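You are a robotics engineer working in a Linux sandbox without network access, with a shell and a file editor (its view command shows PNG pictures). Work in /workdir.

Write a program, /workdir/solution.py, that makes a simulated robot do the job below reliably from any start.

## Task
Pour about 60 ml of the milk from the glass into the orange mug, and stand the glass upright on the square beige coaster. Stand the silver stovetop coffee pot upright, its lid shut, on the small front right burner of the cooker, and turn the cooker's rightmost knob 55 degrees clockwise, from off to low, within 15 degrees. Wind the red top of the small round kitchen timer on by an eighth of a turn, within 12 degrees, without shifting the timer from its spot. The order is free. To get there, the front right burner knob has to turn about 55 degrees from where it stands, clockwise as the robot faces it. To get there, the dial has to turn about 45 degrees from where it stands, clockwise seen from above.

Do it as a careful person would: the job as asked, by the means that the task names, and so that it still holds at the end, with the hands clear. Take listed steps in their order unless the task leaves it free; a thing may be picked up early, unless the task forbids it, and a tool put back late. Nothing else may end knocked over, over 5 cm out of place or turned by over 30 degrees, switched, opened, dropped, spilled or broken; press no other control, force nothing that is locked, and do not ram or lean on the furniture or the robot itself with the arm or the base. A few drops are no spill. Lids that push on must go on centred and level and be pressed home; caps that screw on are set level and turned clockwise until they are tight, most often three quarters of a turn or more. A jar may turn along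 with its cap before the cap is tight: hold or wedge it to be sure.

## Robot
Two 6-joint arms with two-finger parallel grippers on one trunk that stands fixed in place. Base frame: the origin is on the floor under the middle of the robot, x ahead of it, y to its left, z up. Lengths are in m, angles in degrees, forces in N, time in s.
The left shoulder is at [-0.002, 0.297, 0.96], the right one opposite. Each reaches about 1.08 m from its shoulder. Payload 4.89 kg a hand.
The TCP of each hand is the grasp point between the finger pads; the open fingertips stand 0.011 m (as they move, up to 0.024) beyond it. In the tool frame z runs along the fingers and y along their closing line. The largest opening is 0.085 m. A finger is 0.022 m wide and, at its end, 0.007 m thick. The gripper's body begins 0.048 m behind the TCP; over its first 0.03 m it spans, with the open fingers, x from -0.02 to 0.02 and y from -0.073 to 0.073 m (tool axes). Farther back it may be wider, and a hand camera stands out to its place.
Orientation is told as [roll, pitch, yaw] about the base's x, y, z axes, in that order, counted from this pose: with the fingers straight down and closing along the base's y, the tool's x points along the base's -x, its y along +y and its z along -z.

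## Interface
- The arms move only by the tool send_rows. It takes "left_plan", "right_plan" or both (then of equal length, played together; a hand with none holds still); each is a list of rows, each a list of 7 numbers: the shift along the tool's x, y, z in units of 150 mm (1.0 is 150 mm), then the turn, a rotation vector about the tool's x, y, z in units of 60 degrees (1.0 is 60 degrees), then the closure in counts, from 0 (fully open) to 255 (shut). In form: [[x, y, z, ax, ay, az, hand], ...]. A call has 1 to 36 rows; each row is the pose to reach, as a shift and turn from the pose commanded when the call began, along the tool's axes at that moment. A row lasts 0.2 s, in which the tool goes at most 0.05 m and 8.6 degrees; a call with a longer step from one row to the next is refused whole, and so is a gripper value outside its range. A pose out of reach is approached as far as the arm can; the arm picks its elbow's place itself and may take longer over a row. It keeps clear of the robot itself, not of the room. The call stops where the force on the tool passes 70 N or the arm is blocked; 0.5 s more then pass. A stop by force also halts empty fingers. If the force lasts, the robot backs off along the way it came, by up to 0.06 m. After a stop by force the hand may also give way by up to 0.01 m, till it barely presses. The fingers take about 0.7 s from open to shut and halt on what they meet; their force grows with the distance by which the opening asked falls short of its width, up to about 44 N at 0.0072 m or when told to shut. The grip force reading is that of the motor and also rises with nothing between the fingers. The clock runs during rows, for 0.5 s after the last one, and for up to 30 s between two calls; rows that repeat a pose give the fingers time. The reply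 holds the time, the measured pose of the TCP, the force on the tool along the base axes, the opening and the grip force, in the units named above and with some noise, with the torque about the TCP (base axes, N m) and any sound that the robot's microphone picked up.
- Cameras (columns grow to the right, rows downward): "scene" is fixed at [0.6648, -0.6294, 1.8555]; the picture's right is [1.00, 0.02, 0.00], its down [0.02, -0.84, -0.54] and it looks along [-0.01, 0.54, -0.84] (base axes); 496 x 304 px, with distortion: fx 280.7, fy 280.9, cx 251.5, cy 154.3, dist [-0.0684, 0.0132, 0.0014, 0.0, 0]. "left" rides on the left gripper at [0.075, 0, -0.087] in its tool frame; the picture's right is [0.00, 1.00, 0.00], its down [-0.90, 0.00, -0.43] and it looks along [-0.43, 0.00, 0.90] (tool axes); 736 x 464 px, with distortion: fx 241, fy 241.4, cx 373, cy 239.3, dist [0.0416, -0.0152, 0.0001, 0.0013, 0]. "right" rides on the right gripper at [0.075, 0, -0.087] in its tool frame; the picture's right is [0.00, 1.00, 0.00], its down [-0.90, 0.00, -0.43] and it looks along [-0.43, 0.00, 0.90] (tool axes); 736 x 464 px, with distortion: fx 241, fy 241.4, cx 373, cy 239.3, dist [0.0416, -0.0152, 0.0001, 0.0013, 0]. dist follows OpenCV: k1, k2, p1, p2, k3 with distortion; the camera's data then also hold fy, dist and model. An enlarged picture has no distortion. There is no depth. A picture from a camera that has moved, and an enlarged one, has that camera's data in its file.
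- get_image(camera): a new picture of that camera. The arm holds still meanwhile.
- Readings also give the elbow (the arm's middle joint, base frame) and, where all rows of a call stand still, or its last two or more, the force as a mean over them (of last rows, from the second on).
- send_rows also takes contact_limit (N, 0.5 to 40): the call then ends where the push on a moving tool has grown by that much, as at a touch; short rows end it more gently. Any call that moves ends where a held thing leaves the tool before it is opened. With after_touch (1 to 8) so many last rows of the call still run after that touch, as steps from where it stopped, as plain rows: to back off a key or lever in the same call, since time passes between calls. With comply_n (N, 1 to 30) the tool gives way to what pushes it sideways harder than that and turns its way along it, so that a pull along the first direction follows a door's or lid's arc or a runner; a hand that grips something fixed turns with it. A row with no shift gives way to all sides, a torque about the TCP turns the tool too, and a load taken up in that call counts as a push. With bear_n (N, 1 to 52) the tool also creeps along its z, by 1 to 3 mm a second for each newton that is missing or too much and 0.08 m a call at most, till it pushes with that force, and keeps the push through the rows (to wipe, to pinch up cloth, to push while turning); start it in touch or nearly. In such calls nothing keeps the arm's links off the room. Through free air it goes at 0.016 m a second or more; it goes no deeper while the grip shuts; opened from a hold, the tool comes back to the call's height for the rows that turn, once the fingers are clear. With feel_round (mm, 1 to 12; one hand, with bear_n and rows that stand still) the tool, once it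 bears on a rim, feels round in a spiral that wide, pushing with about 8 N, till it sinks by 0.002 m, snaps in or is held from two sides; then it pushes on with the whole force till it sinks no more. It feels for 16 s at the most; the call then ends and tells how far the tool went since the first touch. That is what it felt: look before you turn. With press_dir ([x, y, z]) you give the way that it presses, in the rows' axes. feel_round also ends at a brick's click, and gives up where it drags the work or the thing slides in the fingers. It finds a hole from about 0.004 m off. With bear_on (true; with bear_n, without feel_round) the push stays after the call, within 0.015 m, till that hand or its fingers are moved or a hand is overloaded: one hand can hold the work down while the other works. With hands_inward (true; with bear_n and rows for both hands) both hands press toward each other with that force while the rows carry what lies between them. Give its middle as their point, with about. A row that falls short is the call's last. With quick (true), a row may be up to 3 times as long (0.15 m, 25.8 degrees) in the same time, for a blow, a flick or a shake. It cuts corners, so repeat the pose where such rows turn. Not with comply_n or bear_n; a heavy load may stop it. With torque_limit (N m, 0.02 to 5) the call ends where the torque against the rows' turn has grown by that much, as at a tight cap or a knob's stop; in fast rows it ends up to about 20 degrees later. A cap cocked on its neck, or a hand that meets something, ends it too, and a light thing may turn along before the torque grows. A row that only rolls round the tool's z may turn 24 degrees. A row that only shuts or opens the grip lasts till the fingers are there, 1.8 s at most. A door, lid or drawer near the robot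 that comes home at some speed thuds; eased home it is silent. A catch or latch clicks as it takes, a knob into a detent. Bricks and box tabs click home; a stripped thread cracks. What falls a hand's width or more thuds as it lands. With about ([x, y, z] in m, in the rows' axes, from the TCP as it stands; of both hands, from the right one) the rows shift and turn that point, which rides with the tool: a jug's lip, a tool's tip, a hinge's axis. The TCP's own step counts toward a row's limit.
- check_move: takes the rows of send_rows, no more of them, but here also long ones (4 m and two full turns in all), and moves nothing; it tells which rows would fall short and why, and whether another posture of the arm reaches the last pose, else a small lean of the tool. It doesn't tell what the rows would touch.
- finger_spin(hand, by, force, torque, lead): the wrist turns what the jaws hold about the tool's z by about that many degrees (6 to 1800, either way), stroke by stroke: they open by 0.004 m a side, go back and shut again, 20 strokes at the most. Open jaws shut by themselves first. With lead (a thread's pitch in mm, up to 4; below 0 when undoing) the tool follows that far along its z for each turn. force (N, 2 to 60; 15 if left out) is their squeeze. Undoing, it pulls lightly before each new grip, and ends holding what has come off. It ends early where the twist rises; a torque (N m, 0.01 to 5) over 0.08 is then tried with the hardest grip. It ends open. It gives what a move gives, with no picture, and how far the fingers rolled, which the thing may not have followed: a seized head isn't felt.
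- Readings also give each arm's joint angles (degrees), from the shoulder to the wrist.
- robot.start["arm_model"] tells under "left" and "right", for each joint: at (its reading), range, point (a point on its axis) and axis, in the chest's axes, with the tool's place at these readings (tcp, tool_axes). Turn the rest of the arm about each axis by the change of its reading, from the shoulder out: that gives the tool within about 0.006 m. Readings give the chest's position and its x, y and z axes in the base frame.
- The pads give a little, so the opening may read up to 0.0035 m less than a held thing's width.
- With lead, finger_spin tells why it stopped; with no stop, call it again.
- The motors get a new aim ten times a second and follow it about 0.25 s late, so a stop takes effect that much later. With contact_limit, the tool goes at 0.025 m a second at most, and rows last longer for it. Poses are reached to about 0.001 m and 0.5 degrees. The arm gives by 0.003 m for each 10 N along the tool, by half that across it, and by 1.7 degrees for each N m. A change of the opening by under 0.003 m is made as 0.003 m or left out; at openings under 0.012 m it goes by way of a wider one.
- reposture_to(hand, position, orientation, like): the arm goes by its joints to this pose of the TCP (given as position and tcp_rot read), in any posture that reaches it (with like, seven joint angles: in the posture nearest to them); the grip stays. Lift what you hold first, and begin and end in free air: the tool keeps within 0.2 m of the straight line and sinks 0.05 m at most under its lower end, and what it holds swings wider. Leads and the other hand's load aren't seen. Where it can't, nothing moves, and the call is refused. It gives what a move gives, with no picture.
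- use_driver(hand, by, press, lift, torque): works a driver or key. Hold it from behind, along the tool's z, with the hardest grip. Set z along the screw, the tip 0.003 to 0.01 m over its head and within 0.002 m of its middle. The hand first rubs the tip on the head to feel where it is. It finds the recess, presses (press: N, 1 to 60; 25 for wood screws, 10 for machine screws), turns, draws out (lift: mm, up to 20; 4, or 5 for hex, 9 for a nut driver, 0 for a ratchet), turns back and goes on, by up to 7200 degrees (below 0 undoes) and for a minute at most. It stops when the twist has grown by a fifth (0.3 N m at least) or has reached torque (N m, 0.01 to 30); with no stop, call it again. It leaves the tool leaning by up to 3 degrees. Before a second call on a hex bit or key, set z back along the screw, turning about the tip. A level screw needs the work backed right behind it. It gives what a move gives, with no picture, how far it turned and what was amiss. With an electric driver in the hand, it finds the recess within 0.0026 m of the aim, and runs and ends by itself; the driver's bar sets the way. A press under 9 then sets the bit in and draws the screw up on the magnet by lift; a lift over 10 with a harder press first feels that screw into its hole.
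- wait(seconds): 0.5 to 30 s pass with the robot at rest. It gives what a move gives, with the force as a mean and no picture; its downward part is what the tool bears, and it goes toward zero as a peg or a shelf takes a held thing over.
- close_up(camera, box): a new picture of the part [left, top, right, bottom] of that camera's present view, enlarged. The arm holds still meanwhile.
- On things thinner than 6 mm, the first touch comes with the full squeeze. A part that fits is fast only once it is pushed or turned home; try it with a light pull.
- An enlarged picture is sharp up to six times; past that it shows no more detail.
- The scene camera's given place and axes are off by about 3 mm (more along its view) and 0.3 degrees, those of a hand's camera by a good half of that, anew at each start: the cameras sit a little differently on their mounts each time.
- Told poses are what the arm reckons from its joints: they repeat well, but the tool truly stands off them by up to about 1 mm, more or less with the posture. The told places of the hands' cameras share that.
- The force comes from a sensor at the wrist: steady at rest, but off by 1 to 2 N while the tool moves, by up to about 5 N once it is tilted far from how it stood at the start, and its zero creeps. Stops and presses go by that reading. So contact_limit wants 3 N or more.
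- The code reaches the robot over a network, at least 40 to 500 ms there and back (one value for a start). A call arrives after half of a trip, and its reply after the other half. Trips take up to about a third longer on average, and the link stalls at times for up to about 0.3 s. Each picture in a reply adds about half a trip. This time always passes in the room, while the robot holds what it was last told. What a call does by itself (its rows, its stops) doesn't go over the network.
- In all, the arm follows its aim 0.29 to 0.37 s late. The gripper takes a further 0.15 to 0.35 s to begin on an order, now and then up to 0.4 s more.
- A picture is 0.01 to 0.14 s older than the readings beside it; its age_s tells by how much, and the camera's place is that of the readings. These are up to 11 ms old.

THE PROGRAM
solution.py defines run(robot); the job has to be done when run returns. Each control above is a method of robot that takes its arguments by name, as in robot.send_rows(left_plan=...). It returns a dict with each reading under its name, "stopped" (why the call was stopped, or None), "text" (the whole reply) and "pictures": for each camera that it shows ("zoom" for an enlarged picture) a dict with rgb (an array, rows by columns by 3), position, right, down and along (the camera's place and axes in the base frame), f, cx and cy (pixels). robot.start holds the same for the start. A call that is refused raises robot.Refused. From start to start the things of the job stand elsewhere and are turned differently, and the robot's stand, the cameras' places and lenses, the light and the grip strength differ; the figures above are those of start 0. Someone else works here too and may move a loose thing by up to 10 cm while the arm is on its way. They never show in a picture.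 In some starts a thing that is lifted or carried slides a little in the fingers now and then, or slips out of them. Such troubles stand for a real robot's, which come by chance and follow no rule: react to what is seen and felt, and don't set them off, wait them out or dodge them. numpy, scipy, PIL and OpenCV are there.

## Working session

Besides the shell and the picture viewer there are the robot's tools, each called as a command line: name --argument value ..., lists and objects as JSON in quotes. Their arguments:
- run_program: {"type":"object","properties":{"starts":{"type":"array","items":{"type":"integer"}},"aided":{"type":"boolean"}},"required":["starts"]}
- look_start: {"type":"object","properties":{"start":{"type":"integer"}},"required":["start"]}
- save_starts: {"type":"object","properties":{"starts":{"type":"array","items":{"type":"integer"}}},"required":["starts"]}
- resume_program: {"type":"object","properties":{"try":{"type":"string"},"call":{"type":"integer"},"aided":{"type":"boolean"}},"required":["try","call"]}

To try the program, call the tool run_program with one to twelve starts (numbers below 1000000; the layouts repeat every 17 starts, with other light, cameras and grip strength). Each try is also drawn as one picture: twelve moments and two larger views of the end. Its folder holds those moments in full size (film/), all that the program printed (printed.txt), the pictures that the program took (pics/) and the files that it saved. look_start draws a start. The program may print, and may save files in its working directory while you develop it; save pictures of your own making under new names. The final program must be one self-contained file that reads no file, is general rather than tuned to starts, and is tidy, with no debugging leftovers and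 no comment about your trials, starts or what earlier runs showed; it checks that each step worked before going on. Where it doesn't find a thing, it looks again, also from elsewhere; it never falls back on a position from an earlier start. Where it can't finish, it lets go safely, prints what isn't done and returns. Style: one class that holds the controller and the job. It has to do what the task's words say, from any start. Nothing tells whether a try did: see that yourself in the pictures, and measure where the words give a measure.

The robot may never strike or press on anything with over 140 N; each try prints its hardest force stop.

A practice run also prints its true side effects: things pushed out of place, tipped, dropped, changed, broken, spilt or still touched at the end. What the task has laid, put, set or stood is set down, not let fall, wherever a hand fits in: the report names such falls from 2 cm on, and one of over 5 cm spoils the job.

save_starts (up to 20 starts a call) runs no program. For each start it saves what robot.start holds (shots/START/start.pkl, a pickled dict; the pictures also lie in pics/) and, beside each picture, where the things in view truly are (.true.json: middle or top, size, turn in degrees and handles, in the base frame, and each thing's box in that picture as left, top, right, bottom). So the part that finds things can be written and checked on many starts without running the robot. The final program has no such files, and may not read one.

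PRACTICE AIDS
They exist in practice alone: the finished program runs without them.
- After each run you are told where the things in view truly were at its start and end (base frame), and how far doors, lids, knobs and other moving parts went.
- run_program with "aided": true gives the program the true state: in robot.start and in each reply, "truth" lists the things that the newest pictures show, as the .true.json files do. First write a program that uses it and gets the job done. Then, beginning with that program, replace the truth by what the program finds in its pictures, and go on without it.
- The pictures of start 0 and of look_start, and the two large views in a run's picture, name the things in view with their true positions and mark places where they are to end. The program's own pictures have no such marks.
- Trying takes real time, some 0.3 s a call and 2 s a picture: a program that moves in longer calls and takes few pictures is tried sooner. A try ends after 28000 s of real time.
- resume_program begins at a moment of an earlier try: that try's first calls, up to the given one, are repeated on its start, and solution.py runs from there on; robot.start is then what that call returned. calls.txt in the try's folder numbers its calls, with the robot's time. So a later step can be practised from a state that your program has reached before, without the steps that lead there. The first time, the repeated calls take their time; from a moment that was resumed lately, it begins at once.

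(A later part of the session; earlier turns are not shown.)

```bash
cd /workdir; cat dev/p_prof.py; cat dev/p_eye.py
```

```text
# Round things: whole rims (height, radius), rims seen from the front only, and walls (foot, radius, top, radius).
PROFILES = {
    "glass": ([(0.1, 0.0327)], [(0.0003, 0.0278), (0.0088, 0.0269)],
              [(0.004, 0.0289, 0.098, 0.0336), (0.012, 0.0269, 0.04, 0.0283)]),
    "mug": ([(0.095, 0.038)], [(0.0005, 0.0375)], [(0, 0.0377, 0.095, 0.0392)]),
    "pot": ([(0.155, 0.049)], [(0.001, 0.048), (0.082, 0.039)],
            [(0, 0.0485, 0.06, 0.039), (0.066, 0.0402, 0.082, 0.0402), (0.088, 0.0378, 0.15, 0.049)]),
    "timer": ([(0.056, 0.029)], [(0.002, 0.031), (0.0345, 0.031), (0.0495, 0.0305)], [(0, 0.0305, 0.052, 0.0302)]),
    "shaker": ([(0.067, 0.012)], [(0, 0.019), (0.055, 0.014)], [(0, 0.02, 0.034, 0.021), (0.034, 0.021, 0.055, 0.013)])}

# Flat things: circles (x, y, z, radius) and rectangles (x, z, half length, half width).
DRAWINGS = {
    "coaster": ([], [(0, 0.005, 0.047, 0.047)]),
    "cooker": ([(0, 0, -0.002, 0.079), (0.225, 0, -0.002, 0.094), (0, 0.37, -0.002, 0.1), (0.225, 0.37, -0.002, 0.077)], []),
    "knob": ([(0, 0, -0.016, 0.02)], [(0, 0, 0.019, 0.0056), (0.011, 0, 0.006, 0.0011)])}

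# Where a thing's colour is probed (height, distance from its axis toward the eye), and the least and most redness there.
COLOURS = {"glass": (0.06, 0, -1, 0.1), "mug": (0.045, 0.038, 0.25, 0.9), "pot": (0.04, 0.04, -1, 0.2),
           "timer": (0.06, 0, 0.7, 3), "coaster": (0.007, 0, -0.05, 0.3), "shaker": (0.02, 0, -1, 0.1)}
HANDLES = {
    "mug": [(0.05, 0, 0.079), (0.062, 0, 0.078), (0.072, 0, 0.068), (0.073, 0, 0.05), (0.069, 0, 0.032), (0.058, 0, 0.022)],
    "pot": [(0.06, 0, 0.14), (0.074, 0, 0.138), (0.079, 0, 0.122), (0.079, 0, 0.108), (0.079, 0, 0.094),
            (0, -0.027, 0.172), (0, -0.027, 0.168)]}

# Edges of one open finger and of the palm, in the tool frame; they tell how a hand's camera sits on its mount.
HAND_EDGES = np.array([
    [[0.0089, 0.0427, 0.0123], [0.0088, 0.0503, 0.0122]], [[0.0065, 0.0426, 0.0118], [-0.0075, 0.0426, 0.0109]],
    [[-0.0099, 0.0426, 0.0073], [-0.0101, 0.0426, -0.0247]], [[0.0068, 0.0561, 0.0018], [0.0069, 0.0561, -0.0202]],
    [[0.0195, 0.0062, -0.0532], [0.0195, 0.0127, -0.0532]], [[0.0176, 0.0005, -0.0538], [0.0194, 0.0054, -0.0535]]])


def prepare(picture, offset):
    """A picture as a pinhole view, with the camera's place put right, and with a field of its edges."""
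    lens = np.array([[picture["f"], 0, picture["cx"]], [0, picture.get("fy", picture["f"]), picture["cy"]], [0, 0, 1]])
    axes = np.array([picture["right"], picture["down"], picture["along"]], float)
    rgb = np.ascontiguousarray(picture["rgb"], np.uint8)
    if "dist" in picture:
        rgb = cv2.undistort(rgb, lens, np.asarray(picture["dist"], float))
    red, green, blue = np.moveaxis(np.log(cv2.GaussianBlur(rgb.astype(np.float32), (0, 0), 0.9) + 10), -1, 0)
    shades = np.dstack([(red + green + blue) / 3, red - green, (green - blue) / 2])
    down, across = np.gradient(shades, axis=(0, 1))
    power = (across ** 2 + down ** 2).sum(-1)
    edges = np.dstack([(across ** 2 - down ** 2).sum(-1), 2 * (across * down).sum(-1)])
    edges /= (power + 8 * np.median(power) + 1e-5)[..., None]
    return {"eye": picture["position"] + offset @ axes, "axes": axes, "lens": lens, "shades": shades, "edges": {0: edges}}


def project(view, points):
    local = (points - view["eye"]) @ (view["lens"] @ view["axes"]).T
    return local[..., :2] / np.maximum(local[..., 2:], 1e-3)


def sample(image, pixels):
    """The image's values at the pixels; zero outside it."""
    flat = np.clip(pixels, -9, 4000).reshape(-1, 2).astype(np.float32)
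    padded = np.pad(flat, ((0, -len(flat) % 1024), (0, 0))).reshape(-1, 1024, 2)
    values = cv2.remap(image, padded, None, cv2.INTER_LINEAR).reshape(-1, *image.shape[2:])
    return values[:len(flat)].reshape(pixels.shape[:-1] + image.shape[2:])


def edge_match(view, starts, ends, slack):
    """How well short strokes in space lie along edges of the view, on average; slack is in metres."""
    depth = max(np.median((starts[..., 0, :] - view["eye"]) @ view["axes"][2]), 0.05)
    blur = int(np.clip(round(0.6 * slack * view["lens"][0, 0] / depth), 1, 12))
    if blur not in view["edges"]:
        view["edges"][blur] = cv2.GaussianBlur(view["edges"][0], (0, 0), blur) * np.float32(np.hypot(1, blur / 3))
    first, last = project(view, starts), project(view, ends)
    field = sample(view["edges"][blur], (first + last) / 2)
    across, down = np.moveaxis(last - first, -1, 0)
    match = field[..., 0] * (down ** 2 - across ** 2) - 2 * field[..., 1] * across * down
    return (match / (across ** 2 + down ** 2 + 1e-9)).mean(-1)


def strokes(corners, count):
    """Lines between pairs of corners, each cut into short strokes."""
    points = np.linspace(corners[..., 0, :], corners[..., 1, :], count + 1, axis=-2)
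    shape = points.shape[:-3] + (-1, 3)
    return points[..., :-1, :].reshape(shape), points[..., 1:, :].reshape(shape)


def peaks(score, guess, reach, step, count):
    """The highest local peaks of a score on a grid round a guess: their values, and their scores."""
    counts = np.round(np.divide(reach, step))
    grid = guess + step * np.stack(np.meshgrid(*[np.arange(-n, n + 1) for n in counts], indexing="ij"), -1)
    flat = grid.reshape(-1, len(guess))
    scores = np.concatenate([score(part, step[0]) for part in np.array_split(flat, len(flat) // 3000 + 1)])
    tops = np.flatnonzero(maximum_filter(scores.reshape(grid.shape[:-1]), 3).ravel() == scores)
    tops = tops[np.argsort(-scores[tops])[:count]]
    return flat[tops], scores[tops]


def best_of(score, guess, reach, step, finest=0.0004):
    """Narrows down on each of the highest peaks of a score: the best values found, and their score."""
    found = []
    for values, best in zip(*peaks(score, guess, reach, np.array(step), 6)):
        fine = np.array(step)
        while fine[0] > finest:
            (values,), (best,) = peaks(score, values, np.minimum(reach, fine), fine / 2.5, 1)
            fine = fine / 2.5
        found.append((values, best))
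    return max(found, key=lambda pair: pair[1])


def drawing(name):
    """The edges of a flat thing in its own frame, as strokes."""
    circles, rectangles = DRAWINGS[name]
    loops = [heading(np.arange(0, 361, 12)) * radius + [x, y, z] for x, y, z, radius in circles]
    square = heading(np.degrees(np.arctan(np.linspace(-1, 1, 9))) + np.arange(0, 360, 90)[:, None])
    square /= abs(square).max(-1, keepdims=True)
    loops += [side * [length, width, 0] + [x, 0, z] for x, z, length, width in rectangles for side in square]
    return np.concatenate([loop[:-1] for loop in loops]), np.concatenate([loop[1:] for loop in loops])


def outline(name, poses, eye):
    """The edges that a thing shows to the eye at each of its poses, as strokes."""
    if name in DRAWINGS:
        return [apply(poses, points) for points in drawing(name)]
    rims, fronts, walls = PROFILES[name]
    local = ((eye - poses[:, :3, 3])[:, None] @ poses[:, :3, :3])[:, 0]
    facing, away = np.degrees(np.arctan2(local[:, 1:2], local[:, :1])), np.hypot(local[:, :1], local[:, 1:2])
    arcs = [heading(facing + np.linspace(0, 360, 25)) * radius + UP * height for height, radius in rims]
    arcs += [heading(facing + np.linspace(-70, 70, 11)) * radius + UP * height for height, radius in fronts]
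    for foot, wide, top, narrow in walls:
        share = np.linspace(0, 1, int((top - foot) / 0.008) + 2)[:, None]
        level = wide + (narrow - wide) * (local[:, 2:] - foot) / (top - foot)
        half = np.degrees(np.arccos(np.clip(level / away, -1, 1)))
        arcs += [heading(facing + side * half) * (wide + share * (narrow - wide)) + UP * (foot + share * (top - foot))
                 for side in (-1, 1)]
    starts, ends = (np.concatenate([arc[:, part] for arc in arcs], 1) for part in (slice(None, -1), slice(1, None)))
    return apply(poses, starts), apply(poses, ends)


def redness(view, points):
    """How much redder than the picture as a whole the points look; nan outside the picture."""
    if "redness" not in view:
        view["redness"] = cv2.blur(view["shades"][..., 1] - np.median(view["shades"][..., 1]), (3, 3)) + np.float32(9)
    values = sample(view["redness"], project(view, points))
    return np.where(values > 7, values - 9, np.nan)


def lightness(view, points):
    return sample(view["shades"], project(view, points))[..., 0]


def likeness(view, name, poses, slack):
    """How well the view shows the thing at each of the poses: by its outline, and by its colour."""
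    match = edge_match(view, *outline(name, poses, view["eye"]), slack)
    if name in COLOURS:
        height, out, least, most = COLOURS[name]
        facing = (view["eye"] - poses[:, :3, 3]) * [1, 1, 0]
        probes = poses[:, :3, 3] + height * poses[:, :3, 2] + out * facing / np.linalg.norm(facing, axis=1)[:, None]
        red = np.nan_to_num(redness(view, probes), nan=least)
        match -= np.clip(np.maximum(least - red, red - most), 0, 0.3)
    if name == "coaster":
        square = heading(np.arange(0, 360, 22.5))
        square /= abs(square).max(1, keepdims=True)
        step = lightness(view, apply(poses, square * 0.06)) - lightness(view, apply(poses, square * 0.04 + UP * COASTER_TOP))
        match -= 0.3 - 2 * np.clip(np.where(abs(step) < 1.5, step, 0), -0.15, 0.15).mean(1)
    return np.maximum(match, 0)


def handle_match(view, name, poses):
    """How well the view shows the mug's orange handle, or the pot's black handle and knob, at each of the poses."""
    points = apply(poses, np.array(HANDLES[name]))
    if name == "pot":
        middle = lightness(view, poses[:1, :3, 3] + heading(np.arange(0, 360, 30)) * 0.06)
        return np.clip(np.median(middle) - lightness(view, points), 0, 1.2).mean(1)
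    rays = points - view["eye"]
    rays /= np.linalg.norm(rays, axis=-1, keepdims=True)
    axis = poses[0, :3, 3] + np.linspace(0, MUG_TOP, 6)[:, None] * UP - view["eye"]
    beside = np.linalg.norm(np.cross(rays[:, :, None], axis), axis=-1).min(-1) > 0.042
    return (beside * np.nan_to_num(np.clip(redness(view, points) / 0.15 - 1, -1, 1))).mean(1)


def with_handle(name, views, pose, reach):
    """The pose turned, by no more than the reach, to where the views show the thing's handle, if they do."""
    if name not in HANDLES:
        return pose
    turns = np.arange(-180, 180)
    poses = pose @ frame(np.zeros(3), spin(UP, turns))
    match = gaussian_filter1d(np.mean([handle_match(view, name, poses) for view in views], 0), 4, mode="wrap")
    return poses[match.argmax()] if abs(turns[match.argmax()]) <= reach else pose


def milk_seen(view, pose):
    """The millilitres in the upright glass, from the ring of the milk's surface, and how clear that ring is."""
    heights = np.arange(GLASS_FLOOR + 0.004, 0.085, 0.0003)[:, None, None]
    rings = apply(pose, inner_radius(heights) * heading(np.arange(0, 361, 4)) + heights * UP)
    match = edge_match(view, rings[:, :-1], rings[:, 1:], 0)
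    return milk_at_level(heights.ravel()[match.argmax()]), match.max()


def timer_side(view, pose):
    """The timer's side unrolled, degree by degree: the scale on its top, and the azimuth of its mark (None if hidden)."""
    around = heading(np.arange(360))
    toward = view["eye"] - pose[:3, 3] - 0.031 * around - 0.04 * UP
    facing = (toward * around).sum(1) > 0.15 * np.linalg.norm(toward, axis=1)
    scale = lightness(view, pose[:3, 3] + 0.031 * around + np.linspace(0.037, 0.049, 25)[:, None, None] * UP)
    scale = (scale - gaussian_filter1d(scale, 6, mode="wrap")) * facing
    red = redness(view, pose[:3, 3] + 0.031 * around + np.linspace(0.025, 0.031, 7)[:, None, None] * UP).mean(0)
    red = np.nan_to_num(red - np.maximum(np.roll(red, 8), np.roll(red, -8))) * facing
    return scale, (gaussian_filter1d(red, 2, mode="wrap").argmax() if red.max() > 0.2 else None)


def timer_wound(before, after):
    """The degrees by which the top has turned clockwise on its base between two such sights; None if that is unclear."""
    turns = np.arange(-10, 71)
    first, second = before[0], np.array([np.roll(after[0], turn, 1) for turn in turns])
    power = (first ** 2 * (second != 0)).sum((1, 2)) * (second ** 2 * (first != 0)).sum((1, 2))
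    match = (first * second).sum((1, 2)) / np.sqrt(power + 1e-6)
    base = 0 if None in (before[1], after[1]) else (before[1] - after[1] + 180) % 360 - 180
    return turns[match.argmax()] - base if match.max() > 0.4 else None
```

```bash
cd /workdir; cat dev/p_ctl.py
```

```text
class KitchenJob:
    """Controller for the two arms, and the job that they do."""

    def __init__(self, robot):
        self.robot = robot
        self.state = robot.start
        self.gap = {hand: OPEN for hand in HANDS}
        self.width = {hand: OPEN for hand in HANDS}
        self.cameras = {}
        self.burner = None
        self.things = {}
        self.held = {}
        self.least_room = 0.0
        self.milk, self.milk_at_first = [], None
        self.knob_at = self.wound = 0.0

    # ---------------------------------------------------------------- moving

    def pose(self, hand):
        turn = Rotation.from_euler("xyz", self.state[hand + "_tcp_rot"], degrees=True)
        return frame(self.state[hand + "_position"], turn.as_matrix() @ FINGERS_DOWN)

    def sideways(self, hand):
        """Whether the wrist is in its posture for side grasps, and not in that for grasps from above."""
        return self.state[hand + "_joint angles"][5] < 0

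    def follow(self, hand, poses, **options):
        """Plays the poses, a row each. Returns whether a touch that was asked for ended them."""
        for part in np.array_split(poses, (len(poses) + 35) // 36):
            steps = np.linalg.inv(self.pose(hand)) @ part
            turns = np.degrees(Rotation.from_matrix(steps[:, :3, :3]).as_rotvec())
            closure = np.full(len(steps), round(255 * (1 - self.gap[hand] / OPEN)))
            rows = np.c_[steps[:, :3, 3] / 0.15, turns / 60, closure].tolist()
            self.state = self.robot.send_rows(**{hand + "_plan": rows}, **options)
            if self.state["stopped"] and "contact_limit" in options:
                return True
            if self.state["stopped"]:
                raise RuntimeError(self.state["stopped"])
        return False

    def move(self, hand, *poses, **pace):
        self.follow(hand, through([self.pose(hand), *poses], **pace))

    def feel(self, hand, goal):
        """Creeps to a pose. Returns whether a touch ended the move."""
        return self.follow(hand, line(self.pose(hand), goal, step=0.004), contact_limit=4)

    def set_gap(self, hand, gap):
        self.gap[hand] = gap
        self.follow(hand, self.pose(hand)[None])

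    def grips(self, hand):
        """Whether the fingers are shut on something as wide as was expected."""
        return abs(self.state[hand + "_finger_gap"] - self.width[hand]) < 0.005

    def weigh(self, hand):
        """The downward force on the resting tool."""
        self.state = self.robot.wait(seconds=0.8)
        return -self.state[hand + "_mean force"][2]

    def travel(self, hand, goal):
        """Goes to a pose by a way that is clear of everything known."""
        room, stations = self.route(hand, self.pose(hand), goal, self.sideways(hand))
        if room < 0:
            raise RuntimeError(f"the {hand} arm has no clear way")
        self.move(hand, *stations, **(dict(step=0.03, turn=7.0, eased=True) if hand in self.held else {}))
        if np.linalg.norm((self.pose(hand) - goal)[:3, 3]) > 0.01:
            raise RuntimeError(f"the {hand} arm fell short")

    @staticmethod
    def rest_pose(hand, sideways):
        """A pose in free air; the one with the fingers down overlooks the worktop."""
        side = 1 if hand == "left" else -1
        if sideways:
            return frame([0.56, 0.42 * side, 1.24], side_axes(-12 * side, 25))
        return frame([0.45, 0.22 * side - 0.05, 1.3], spin(LEFT, -28) @ FINGERS_DOWN)

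    def rest(self, hand, sideways=False):
        """Takes the hand to free air, and there into the wanted posture."""
        here = self.rest_pose(hand, self.sideways(hand))
        if abs(self.pose(hand) - here).max() > 0.02:
            self.travel(hand, here)
        if self.sideways(hand) != sideways:
            goal = self.rest_pose(hand, sideways)
            joints = self.arm(hand, goal[None], sideways)[0][0]
            angles = Rotation.from_matrix(goal[:3, :3] @ FINGERS_DOWN).as_euler("xyz", degrees=True)
            self.state = self.robot.reposture_to(hand=hand, position=goal[:3, 3].tolist(), orientation=angles.tolist(),
                                                 like=np.insert(joints, 2, 0.0).tolist())
            if self.state["stopped"] or self.sideways(hand) != sideways:
                raise RuntimeError(f"the {hand} arm did not change its posture")

    # ------------------------------------------------------- keeping clear

    def arm(self, hand, poses, sideways):
        """For each tool pose: the joint angles, the degrees left to a limit, and the arm as balls."""
        model = self.robot.start["arm_model"][hand]
        side = 1 if hand == "left" else -1
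        base = np.array(model["point"][0]) + self.robot.start["chest position"]
        tool_x, tool_z = poses[:, :3, 0], poses[:, :3, 2]
        wrist = poses[:, :3, 3] - TOOL_LENGTH * tool_z - base
        span = np.hypot(wrist[:, 0], wrist[:, 1])
        pan = azimuth_of(wrist) + side * np.degrees(np.arcsin(np.minimum(WRIST_OFFSET / span, 1)))
        out, inward = heading(pan), heading(pan - 90 * side)
        bend = np.arccos(np.clip((tool_z * inward).sum(1), -1, 1)) * (-1 if sideways else 1)
        dip = np.arctan2(-(tool_z * out).sum(1) * np.sign(bend), -tool_z[:, 2] * np.sign(bend))
        link = np.cos(dip)[:, None] * out - np.sin(dip)[:, None] * UP
        joint = wrist - WRIST_LINK * link
        ahead, above = (joint * out).sum(1), joint[:, 2]
        cosine = (ahead ** 2 + above ** 2 - UPPER_ARM ** 2 - FOREARM ** 2) / (2 * UPPER_ARM * FOREARM)
        flex = np.arccos(np.clip(cosine, -1, 1))
        lean = np.arctan2(ahead, above) - np.arctan2(FOREARM * np.sin(flex), UPPER_ARM + FOREARM * np.cos(flex))
        roll = np.arctan2(side * (np.cross(tool_z, link) * tool_x).sum(1), -(link * tool_x).sum(1))
        angles = np.c_[-side * pan, np.degrees(np.c_[lean, flex, lean + flex - dip, bend, roll])]
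        angles[:, 3] = (angles[:, 3] + 76) % 360 - 76
        low, high = np.delete(model["range"], 2, 0).T
        slack = np.c_[angles - low - 2, high - angles - 2, angles[:, 2] - 8, 74 - abs(abs(angles[:, 4]) - 90),
                      1000 * (span - WRIST_OFFSET - 0.025)].min(1)
        elbow = UPPER_ARM * (np.sin(lean)[:, None] * out + np.cos(lean)[:, None] * UP)
        fore = joint - 0.127 * inward
        links = [(0.138 * inward, elbow + 0.138 * inward, 0.058, 8), (-0.15 * UP + 0 * out, 0 * out, 0.07, 2),
                 (elbow + 0.007 * inward, fore, 0.045, 9), (fore - 0.02 * inward, joint, 0.043, 4),
                 (joint, wrist + 0.015 * link, 0.043, 4), (wrist - 0.02 * tool_z, wrist + 0.09 * tool_z, 0.042, 4)]
        centres = np.concatenate([np.linspace(a, b, count, axis=1) for a, b, _, count in links], 1) + base
        return angles, slack, centres, np.concatenate([[radius] * count for _, _, radius, count in links])

    def body(self, hand, poses, sideways, gap):
        """Arm and hand as balls, and the room that is left to the arm's own limits and links."""
        _, slack, arm, arm_radii = self.arm(hand, poses, sideways)
        fingers = hand_balls(gap)
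        centres = np.concatenate([arm, apply(poses, fingers[:, :3])], 1)
        radii = np.r_[arm_radii, fingers[:, 3]]
        room = 0.002 * slack
        for first, second in ((slice(0, 10), slice(23, 35)), (slice(10, 22), slice(31, 33))):
            between = np.linalg.norm(centres[:, first, None] - centres[:, None, second], axis=-1)
            room = np.minimum(room, (between - radii[first, None] - radii[second]).min((1, 2)))
        return centres, radii, room

    def standing(self):
        carried = [name for name, _ in self.held.values()]
        return [name for name in self.things if name not in carried]

    def solids(self, names):
        """The named things as rows of (x, y, radius, foot, top) in the base frame."""
        rows = [np.zeros((0, 5))]
        for name in names:
            parts, pose = np.array(SOLIDS[name], float), self.things[name]
            rows.append(np.c_[apply(pose, parts[:, :3] * [1, 1, 0])[:, :2], parts[:, 2], parts[:, 3:] + pose[2, 3]])
        return np.concatenate(rows)

    @staticmethod
    def from_solids(centres, radii, solids):
        least = np.ones(len(centres))
        for x, y, radius, foot, top in solids:
            beside = np.hypot(centres[..., 0] - x, centres[..., 1] - y) - radius
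            over = np.maximum(centres[..., 2] - top, foot - centres[..., 2])
            between = np.hypot(np.maximum(beside, 0), np.maximum(over, 0)) + np.minimum(np.maximum(beside, over), 0)
            least = np.minimum(least, (between - radii).min(1))
        return least

    def from_furniture(self, centres, radii, boxes):
        least = np.ones(len(centres))
        for low, high in boxes + self.burner * [1, 1, 0]:
            outside = np.maximum(low - centres, centres - high)
            between = np.linalg.norm(np.maximum(outside, 0), axis=-1) + np.minimum(outside.max(-1), 0)
            least = np.minimum(least, (between - radii).min(1))
        return least

    def clearance(self, hand, poses, sideways, load=None, gap=None, ignore=(), handles=True, landing=False, at_panel=False):
        """The room left round the arm at each pose, in metres.

        load is a thing's name and its pose in the tool frame; a gap stands for an empty hand. Of the things in ignore
        only the handles count. landing lets the load meet its support, at_panel the fingers the cooker's panel.
        """
        if gap is None:
            gap = self.state[hand + "_finger_gap"] if hand in self.held or not load else 0.07
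            load = load or self.held.get(hand)
        centres, radii, room = self.body(hand, poses, sideways, gap)
        names = [name for name in self.standing() if not (load and name == load[0])]
        parts = [self.solids([name])[[handles and part[0] > 0 for part in SOLIDS[name]]] for name in names if name in ignore]
        names = [name for name in names if name not in ignore]
        room = np.minimum(room, self.from_solids(centres, radii, np.concatenate([self.solids(names), *parts])))
        boxes = np.delete(FURNITURE, [3, 4], 0) if at_panel else FURNITURE
        room = np.minimum(room, self.from_furniture(centres, radii, boxes))
        other = HANDS[hand == "left"]
        there, sizes, _ = self.body(other, self.pose(other)[None], self.sideways(other), OPEN)
        between = np.linalg.norm(centres[:, 6::2, None] - there[0, 6::2], axis=-1)
        room = np.minimum(room, (between - radii[6::2, None] - sizes[6::2]).min((1, 2)) - 0.02)
        if load:
            balls = load_balls(load[0])
            centres = apply(poses @ load[1], balls[:, :3])
            solids = self.solids([name for name in names if not (landing and name == "coaster")])
            room = np.minimum(room, self.from_solids(centres, balls[:, 3], solids))
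            room = np.minimum(room, self.from_furniture(centres, balls[:, 3], FURNITURE[3 if landing else 0:]))
        return room

    def route(self, hand, start, goal, sideways, **how):
        """The lowest way between two poses that gains good room soon after its ends: its least room, and its stations."""
        ends = self.clearance(hand, np.array([start, goal]), sideways, **how) - 0.002
        ways = [[goal]]
        for height in np.arange(0.08, 0.38, 0.02):
            if COUNTER + height > min(start[2, 3], goal[2, 3]):
                first, last = (shifted(pose, UP * max(COUNTER + height - pose[2, 3], 0)) for pose in (start, goal))
                ways.append([first, last, goal])
        for way in ways[:0:-3]:
            middle = line(way[0], way[1], step=0.01)
            ways += [[way[0], shifted(middle[len(middle) // 2], by * AHEAD), *way[1:]] for by in (0.1, -0.1)]
        best = (-np.inf, -1.0, None)
        for way in ways:
            poses = through([start, *way], step=0.02)
            room = self.clearance(hand, poses, sideways, **how)
            away = apart(poses[:, None], np.array([start, goal]))
            spare = (room - np.minimum((ends + 0.3 * away).min(1), 0.022)).min()
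            if spare > best[0]:
                best = (spare, room.min(), way)
            if spare >= 0:
                break
        return best[1:]

    # -------------------------------------------------------------- planning

    def choose(self, hand, sideways, entries, rooms, costs, what, start=None, **how):
        """The index of the roomiest cheap candidate whose entry pose can be got to."""
        if start is None:
            start = self.pose(hand) if self.sideways(hand) == sideways else self.rest_pose(hand, sideways)
        order = np.argsort(np.exp(-np.clip(rooms, -0.05, 1) / 0.012) + costs)
        for index in order[rooms[order] > self.least_room][:10]:
            if self.route(hand, start, entries[index], sideways, **how)[0] > 0.002:
                return index
        raise RuntimeError(f"there is no room to {what}")

    def bearing(self, hand, point):
        """The azimuth in which the arm reaches most easily for a point."""
        return azimuth_of(point - self.robot.start["arm_model"][hand]["point"][0])

    def plan_grasp(self, hand, name, height, out, pitch):
        """The best tool pose for a kind of grasp, in the thing's own frame."""
        thing, sideways = self.things[name], pitch < 90
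        if sideways:
            turns = np.arange(-85, 86, 5.0)
            azimuths = self.bearing(hand, thing[:3, 3]) - azimuth_of(thing[:3, 0]) + turns
            grasps = frame(height * UP - out * heading(azimuths), side_axes(azimuths, pitch))
        else:
            turns, grasps = np.zeros(1), frame([[out, 0, height]], spin(UP, 180) @ FINGERS_DOWN)
        rooms = [self.clearance(hand, backed(thing @ grasps, by), sideways, gap=OPEN, ignore=[name])
                 for by in (0, 0.025, 0.05, 0.08, 0.12)]
        return grasps[self.choose(hand, sideways, backed(thing @ grasps, 0.12), np.min(rooms, 0), 0.0015 * abs(turns),
                                  f"take the {name}", gap=OPEN)]

    def plan_set_down(self, hand, sideways, load, spot, start):
        """The best tool pose for standing the load on a spot."""
        poses = frame(spot, spin(UP, np.arange(0, 360, 5.0))) @ np.linalg.inv(load[1])
        off = abs((azimuth_of(poses[:, :3, 1]) + (90 if sideways else -90) - self.bearing(hand, spot) + 180) % 360 - 180)
        poses, off = poses[off < 95], off[off < 95]
        rooms = [self.clearance(hand, shifted(poses, UP * by), sideways, load, landing=True) for by in (0, 0.03)]
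        rooms += [self.clearance(hand, backed(poses, by), sideways, gap=OPEN, ignore=[load[0]]) for by in (0, 0.06, 0.12)]
        return poses[self.choose(hand, sideways, shifted(poses, UP * 0.025), np.min(rooms, 0), 0.0015 * off,
                                 f"set down the {load[0]}", start, load=load)]

    def pour_poses(self, grip, azimuth, towards, tilts, onset):
        """Tool poses that bring the glass to the mug and tip it toward an azimuth, its lip as low as it can be.

        Also returns how far the lip has to be raised at the onset of the flow for glass and hand to clear everything.
        """
        way, held, steps = heading(towards), np.linalg.inv(grip), np.arange(0, 101, 2.5)
        upright = spin(UP, azimuth - azimuth_of(held[:3, 2]))
        lip = upright.T @ way * outer_radius(GLASS_TOP) + UP * GLASS_TOP

        def poses(spots, angles):
            axes = spin(np.cross(UP, way), angles) @ upright
            return frame(spots - axes @ lip, axes) @ held

        short = LIP_SHORT + 0.1 * np.clip(1 - steps / (onset - 12), 0, 1)
        aside = LIP_ASIDE * np.sin(np.radians(towards - azimuth)) ** 7 * np.cross(UP, way)
        spots = self.things["mug"][:3, 3] + UP * (MUG_TOP + 0.012) - short[:, None] * way + aside
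        glass = load_balls("glass")
        balls = np.r_[np.c_[apply(grip, glass[:, :3]), glass[:, 3]], hand_balls(0.064)]
        centres, lift = apply(poses(spots, steps), balls[:, :3]), 0.025 * (steps < 10)
        for name in set(self.standing()) - {"glass", "coaster"}:
            keep = balls[:, 3] + (0.006 if name == "mug" else 0.02)
            for x, y, radius, _, top in self.solids([name]):
                beside = np.maximum(np.hypot(centres[..., 0] - x, centres[..., 1] - y) - radius, 0)
                need = top + np.sqrt(np.maximum(keep ** 2 - beside ** 2, 0)) - centres[..., 2]
                lift = np.maximum(lift, np.where(beside < keep, need, 0).max(1))
        lift = np.maximum.accumulate(lift[::-1])[::-1]
        spots = np.column_stack([np.interp(tilts, steps, column) for column in (spots + lift[:, None] * UP).T])
        return poses(spots, tilts), np.interp(onset, steps, lift)

    def plan_pour(self, hand, grip, onset, end, start):
        """The best tool azimuth and direction for pouring."""
        easy = self.bearing(hand, self.things["mug"][:3, 3])
        turns, sides = (grid.ravel() for grid in np.meshgrid(np.arange(-40, 41, 10.0), np.r_[40:91:10, -90:-39:10]))
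        options = np.c_[easy + turns, easy + turns + sides]
        plans = [self.pour_poses(grip, *option, np.linspace(0, end, 8), onset) for option in options]
        poses, lifts = (np.array(part) for part in zip(*plans))
        rooms = self.clearance(hand, poses.reshape(-1, 4, 4), True, ("glass", grip), ignore=["mug"], handles=False)
        rooms = np.minimum(rooms.reshape(len(options), -1).min(1), 0.05 - lifts)
        costs = 0.001 * abs(turns) + 25 * lifts + 0.002 * abs(sides)
        return options[self.choose(hand, True, poses[:, 0], rooms, costs, "pour", start, load=("glass", grip))]

    @staticmethod
    def knob_pose(knob, pitch, turn):
        """The tool pose that holds the knob's bar when that has turned so far."""
        axes = side_axes(0, pitch)
        back = 0.024 + 0.011 * np.tan(np.radians(pitch))
        return turned(frame(knob + 0.0105 * AHEAD - back * axes[:, 2], axes), knob, AHEAD, turn)

    def plan_knob(self, hand, knob):
        """The best pitch of the fingers for turning the knob."""
        pitches = np.arange(0, 33, 8.0)
        poses = np.array([self.knob_pose(knob, pitch, np.arange(0, 61, 15)) for pitch in pitches])
        rooms = np.array([self.clearance(hand, np.r_[turning, backed(turning, 0.06)], True, gap=KNOB_GAP, at_panel=True).min()
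                          for turning in poses])
        return pitches[self.choose(hand, True, backed(poses[:, 0], 0.06), rooms, 0.008 * pitches, "turn the knob", gap=KNOB_GAP)]

    def dial_pose(self, yaw):
        return frame(self.things["timer"][:3, 3] + DIAL_GRIP * UP, spin(UP, yaw) @ FINGERS_DOWN)

    def plan_dial(self, hand, wanted, turn):
        """The yaw of the hand, near the wanted one, from which it can turn the timer's top."""
        yaws = np.arange(-180, 180, 10.0)
        rooms = [self.clearance(hand, backed(self.dial_pose(yaws - turn * share), by), False, gap=OPEN, ignore=["timer"])
                 for share in (0, 0.25, 0.5, 0.75, 1) for by in (0, 0.08)]
        return yaws[self.choose(hand, False, backed(self.dial_pose(yaws), 0.08), np.min(rooms, 0), 0.002 * abs(yaws - wanted),
                                "wind the timer", gap=OPEN)]
```

```bash
cd /workdir; cat dev/p_see.py
```

```text
    # ---------------------------------------------------------------- seeing

    def calibrate(self):
        """Notes each camera's lens and mount; the fingers in its picture tell how far off a hand's camera sits."""
        for camera in CAMERAS:
            view, error = prepare(self.robot.start["pictures"][camera], np.zeros(3)), np.zeros(3)
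            mount = frame(view["eye"], view["axes"].T)
            if camera in HANDS:
                edges = strokes(apply(self.pose(camera), np.r_[HAND_EDGES, HAND_EDGES * [1, -1, 1]]), 8)
                found, match = best_of(lambda errors, slack: edge_match(
                    view, *(points - (errors @ view["axes"])[:, None] for points in edges), slack),
                    error, [0.0075] * 3, [0.0015] * 3, 0.0002)
                error = found if match > 0.4 else error
                mount = np.linalg.inv(self.pose(camera)) @ mount
            self.cameras[camera] = (mount, view["lens"], view["shades"].shape[1::-1], error)

    def look(self, camera, middle, reach):
        """An enlarged view of a box in space; None if the camera does not show it."""
        mount, lens, size, error = self.cameras[camera]
        place = self.pose(camera) @ mount if camera in HANDS else mount
        corners = middle + reach * np.array([[x, y, z] for x in (-1, 1) for y in (-1, 1) for z in (-1, 1)])
        pixels = project({"eye": place[:3, 3], "axes": place[:3, :3].T, "lens": lens}, corners)
        box = np.clip(np.r_[pixels.min(0), pixels.max(0)], 0, size * 2).astype(int)
        if (box[2:] - box[:2]).min() < 20 or ((corners - place[:3, 3]) @ place[:3, 2]).max() < 0.05:
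            return None
        return prepare(self.robot.close_up(camera=camera, box=box.tolist())["pictures"]["zoom"], error)

    def look_at(self, camera, name, pose):
        parts = np.array(SOLIDS[name])
        width, height = (parts[:, 0] + parts[:, 2]).max(), parts[:, 4].max()
        return self.look(camera, pose[:3, 3] + height / 2 * pose[:3, 2], np.array([width, width, height / 2]) + 0.012)

    def overview(self):
        """The worktop as each camera shows it."""
        middle, reach = np.r_[self.burner[:2] + WORKTOP_MIDDLE, COUNTER + 0.05], np.r_[WORKTOP_REACH, 0.05]
        views = {camera: self.look(camera, middle, reach) for camera in CAMERAS}
        return {camera: view for camera, view in views.items() if view}

    def find_cooker(self):
        """Finds the front right burner by the pattern of all four."""
        views = [prepare(self.robot.get_image(camera=hand)["pictures"][hand], self.cameras[hand][3]) for hand in HANDS]
        views.append(prepare(self.robot.start["pictures"]["scene"], np.zeros(3)))
        found, match = best_of(lambda places, slack: sum(
            share * likeness(view, "cooker", frame(places), slack) for share, view in zip((0.5, 0.3, 0.2), views)),
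            [0.6, 0.3, BURNER_TOP], [0.3, 0.4, 0], [0.008] * 3)
        if match > 0.15:
            self.burner = found

    def fit(self, name, views, pose, reach, rise=0.0):
        """The upright pose near the given one at which the views show a thing best, and how well they do."""
        def poses(values):
            return frame(values[..., :3], spin(UP, values[..., 3]))

        values, match = best_of(
            lambda values, slack: np.mean([likeness(view, name, poses(values), slack) for view in views], 0),
            np.r_[pose[:3, 3], azimuth_of(pose[:3, 0])], [reach, reach, rise, 12 * (name == "coaster")], [0.002] * 3 + [3])
        return poses(values), match

    def confirm(self, name, pose, views):
        """Looks closely at a likely place of a thing, and notes the thing if it is there."""
        close = []
        for camera in sorted(views, key=lambda key: (key == "scene", -likeness(views[key], name, pose[None], 0.006)[0])):
            close.append(self.look_at(camera, name, pose))
            found, match = self.fit(name, close[-1:], pose, 0.01) if close[-1] else (None, 0)
            if match > SURE:
                self.things[name] = with_handle(name, [*views.values(), *filter(None, close)], found, 180)
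                return True
        return False

    def upright(self, name, places, yaws):
        """The poses of a thing that stands at these places, on whatever is there."""
        heights = np.full(places.shape[:-1], COUNTER)
        for low, high in FURNITURE[1:3] + self.burner * [1, 1, 0]:
            heights = np.where(((places > low[:2]) & (places < high[:2])).all(-1), high[2], heights)
        if name == "glass" and "coaster" in self.things:
            heights += COASTER_TOP * (np.linalg.norm(places - self.things["coaster"][:2, 3], axis=-1) < 0.045)
        return frame(np.concatenate([places, heights[..., None]], -1), spin(UP, yaws))

    def find(self, name, views, middle, reach):
        """Searches a part of the worktop for a thing. A known thing keeps its place unless it is seen at another."""
        known = self.things.get(name)
        others = self.solids([other for other in self.standing() if other != name and {other, name} != {"glass", "coaster"}])

        def score(values, slack):
            poses = self.upright(name, values[:, :2], values[:, 2])
            free = self.from_solids(poses[:, None, :3, 3] + 0.003 * UP, 0, others) > 0.5 * SOLIDS[name][0][2]
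            return free * np.mean([likeness(view, name, poses, slack) for view in views.values()], 0)

        reach = np.r_[reach, 45 if name == "coaster" else 0]
        for values, match in zip(*peaks(score, np.r_[middle, 0], reach, np.array([0.006, 0.006, 15]), 4)):
            pose = self.upright(name, values[:2], values[2])
            if match < 0.05 or known is not None and apart(pose, known) < 0.011 or self.confirm(name, pose, views):
                return

    def survey(self, *names):
        """Searches for what is not known yet, from one lookout after another, till the named things are."""
        for shift in LOOKOUTS:
            if self.burner is not None and all(name in self.things for name in names):
                break
            for hand in HANDS[::1 if shift[1] > 0 else -1]:
                self.move(hand, shifted(self.rest_pose(hand, False), shift))
            if self.burner is None:
                self.find_cooker()
            if self.burner is not None:
                views = self.overview()
                for name in SOLIDS:
                    if name not in self.things:
                        self.find(name, views, self.burner[:2] + WORKTOP_MIDDLE, WORKTOP_REACH)
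        if self.burner is None:
            raise RuntimeError("the cooker was not found")
        for hand in HANDS:
            self.rest(hand)

    def watch(self):
        """Looks the worktop over, and returns whether anything has been moved."""
        before, views = dict(self.things), self.overview()
        for name in self.standing():
            self.find(name, views, before[name][:2, 3], [0.126, 0.126])
        return any(apart(before[name], self.things[name]) > 0.008 for name in before)

    def review(self):
        """Finds each thing anew near its last place, and forgets those that are not there."""
        self.watch()
        views = self.overview()
        for name in self.standing():
            if not self.confirm(name, self.things[name], views):
                del self.things[name]

    def spot(self, hand, name):
        """Measures a thing from close by with the hand's own camera. Returns that view, or None if it is not there."""
        view = self.look_at(hand, name, self.things[name])
        pose, match = self.fit(name, [view], self.things[name], 0.012, 0.004) if view else (None, 0)
        if match < 0.8 * SURE:
            return None
        self.things[name] = with_handle(name, [view], pose, 15)
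        if name == "glass":
            self.note_milk(view, pose)
        return view

    def check_load(self, hand):
        """Makes sure that the load is still held, and returns whether it has slid in the fingers."""
        name, grip = self.held[hand]
        if not self.grips(hand):
            raise RuntimeError(f"the {name} has slipped out of the fingers")
        if name != "glass":
            return False
        view = self.look_at(hand, name, self.pose(hand) @ grip)

        def grips(values):
            return frame(np.zeros(3), spin(LEFT, values[..., 3])) @ grip @ frame(values[..., :3])

        def score(values, slack):
            return likeness(view, name, self.pose(hand) @ grips(values), slack)

        near, match = best_of(score, np.zeros(4), [0.002, 0.002, 0.002, 1], [0.001, 0.001, 0.001, 1])
        far, better = best_of(score, np.zeros(4), [0.008, 0.008, 0.02, 14], [0.002, 0.002, 0.002, 2])
        slid = better > max(match + 0.05, SURE)
        if slid:
            self.held[hand] = (name, grips(far))
        self.note_milk(view, self.pose(hand) @ grips(far if slid else near))
        return slid

    def note_milk(self, view, pose):
        milk, match = milk_seen(view, pose)
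        if match > 0.15:
            self.milk.append(milk)

    def read_knob(self, hand, knob):
        """Notes the knob's angle, clockwise from off, and returns where the middle of its bar is."""
        view = self.look(hand, knob, np.full(3, 0.03))
        values, match = best_of(
            lambda values, slack: likeness(view, "knob", frame(values[:, :3], spin(AHEAD, values[:, 3]) @ KNOB_AXES), slack),
            np.r_[knob, 70], [0.006, 0.012, 0.012, 85], [0.002, 0.002, 0.002, 5])
        if match < SURE:
            raise RuntimeError("the knob was not recognised")
        self.knob_at = values[3]
        return values[:3]
```

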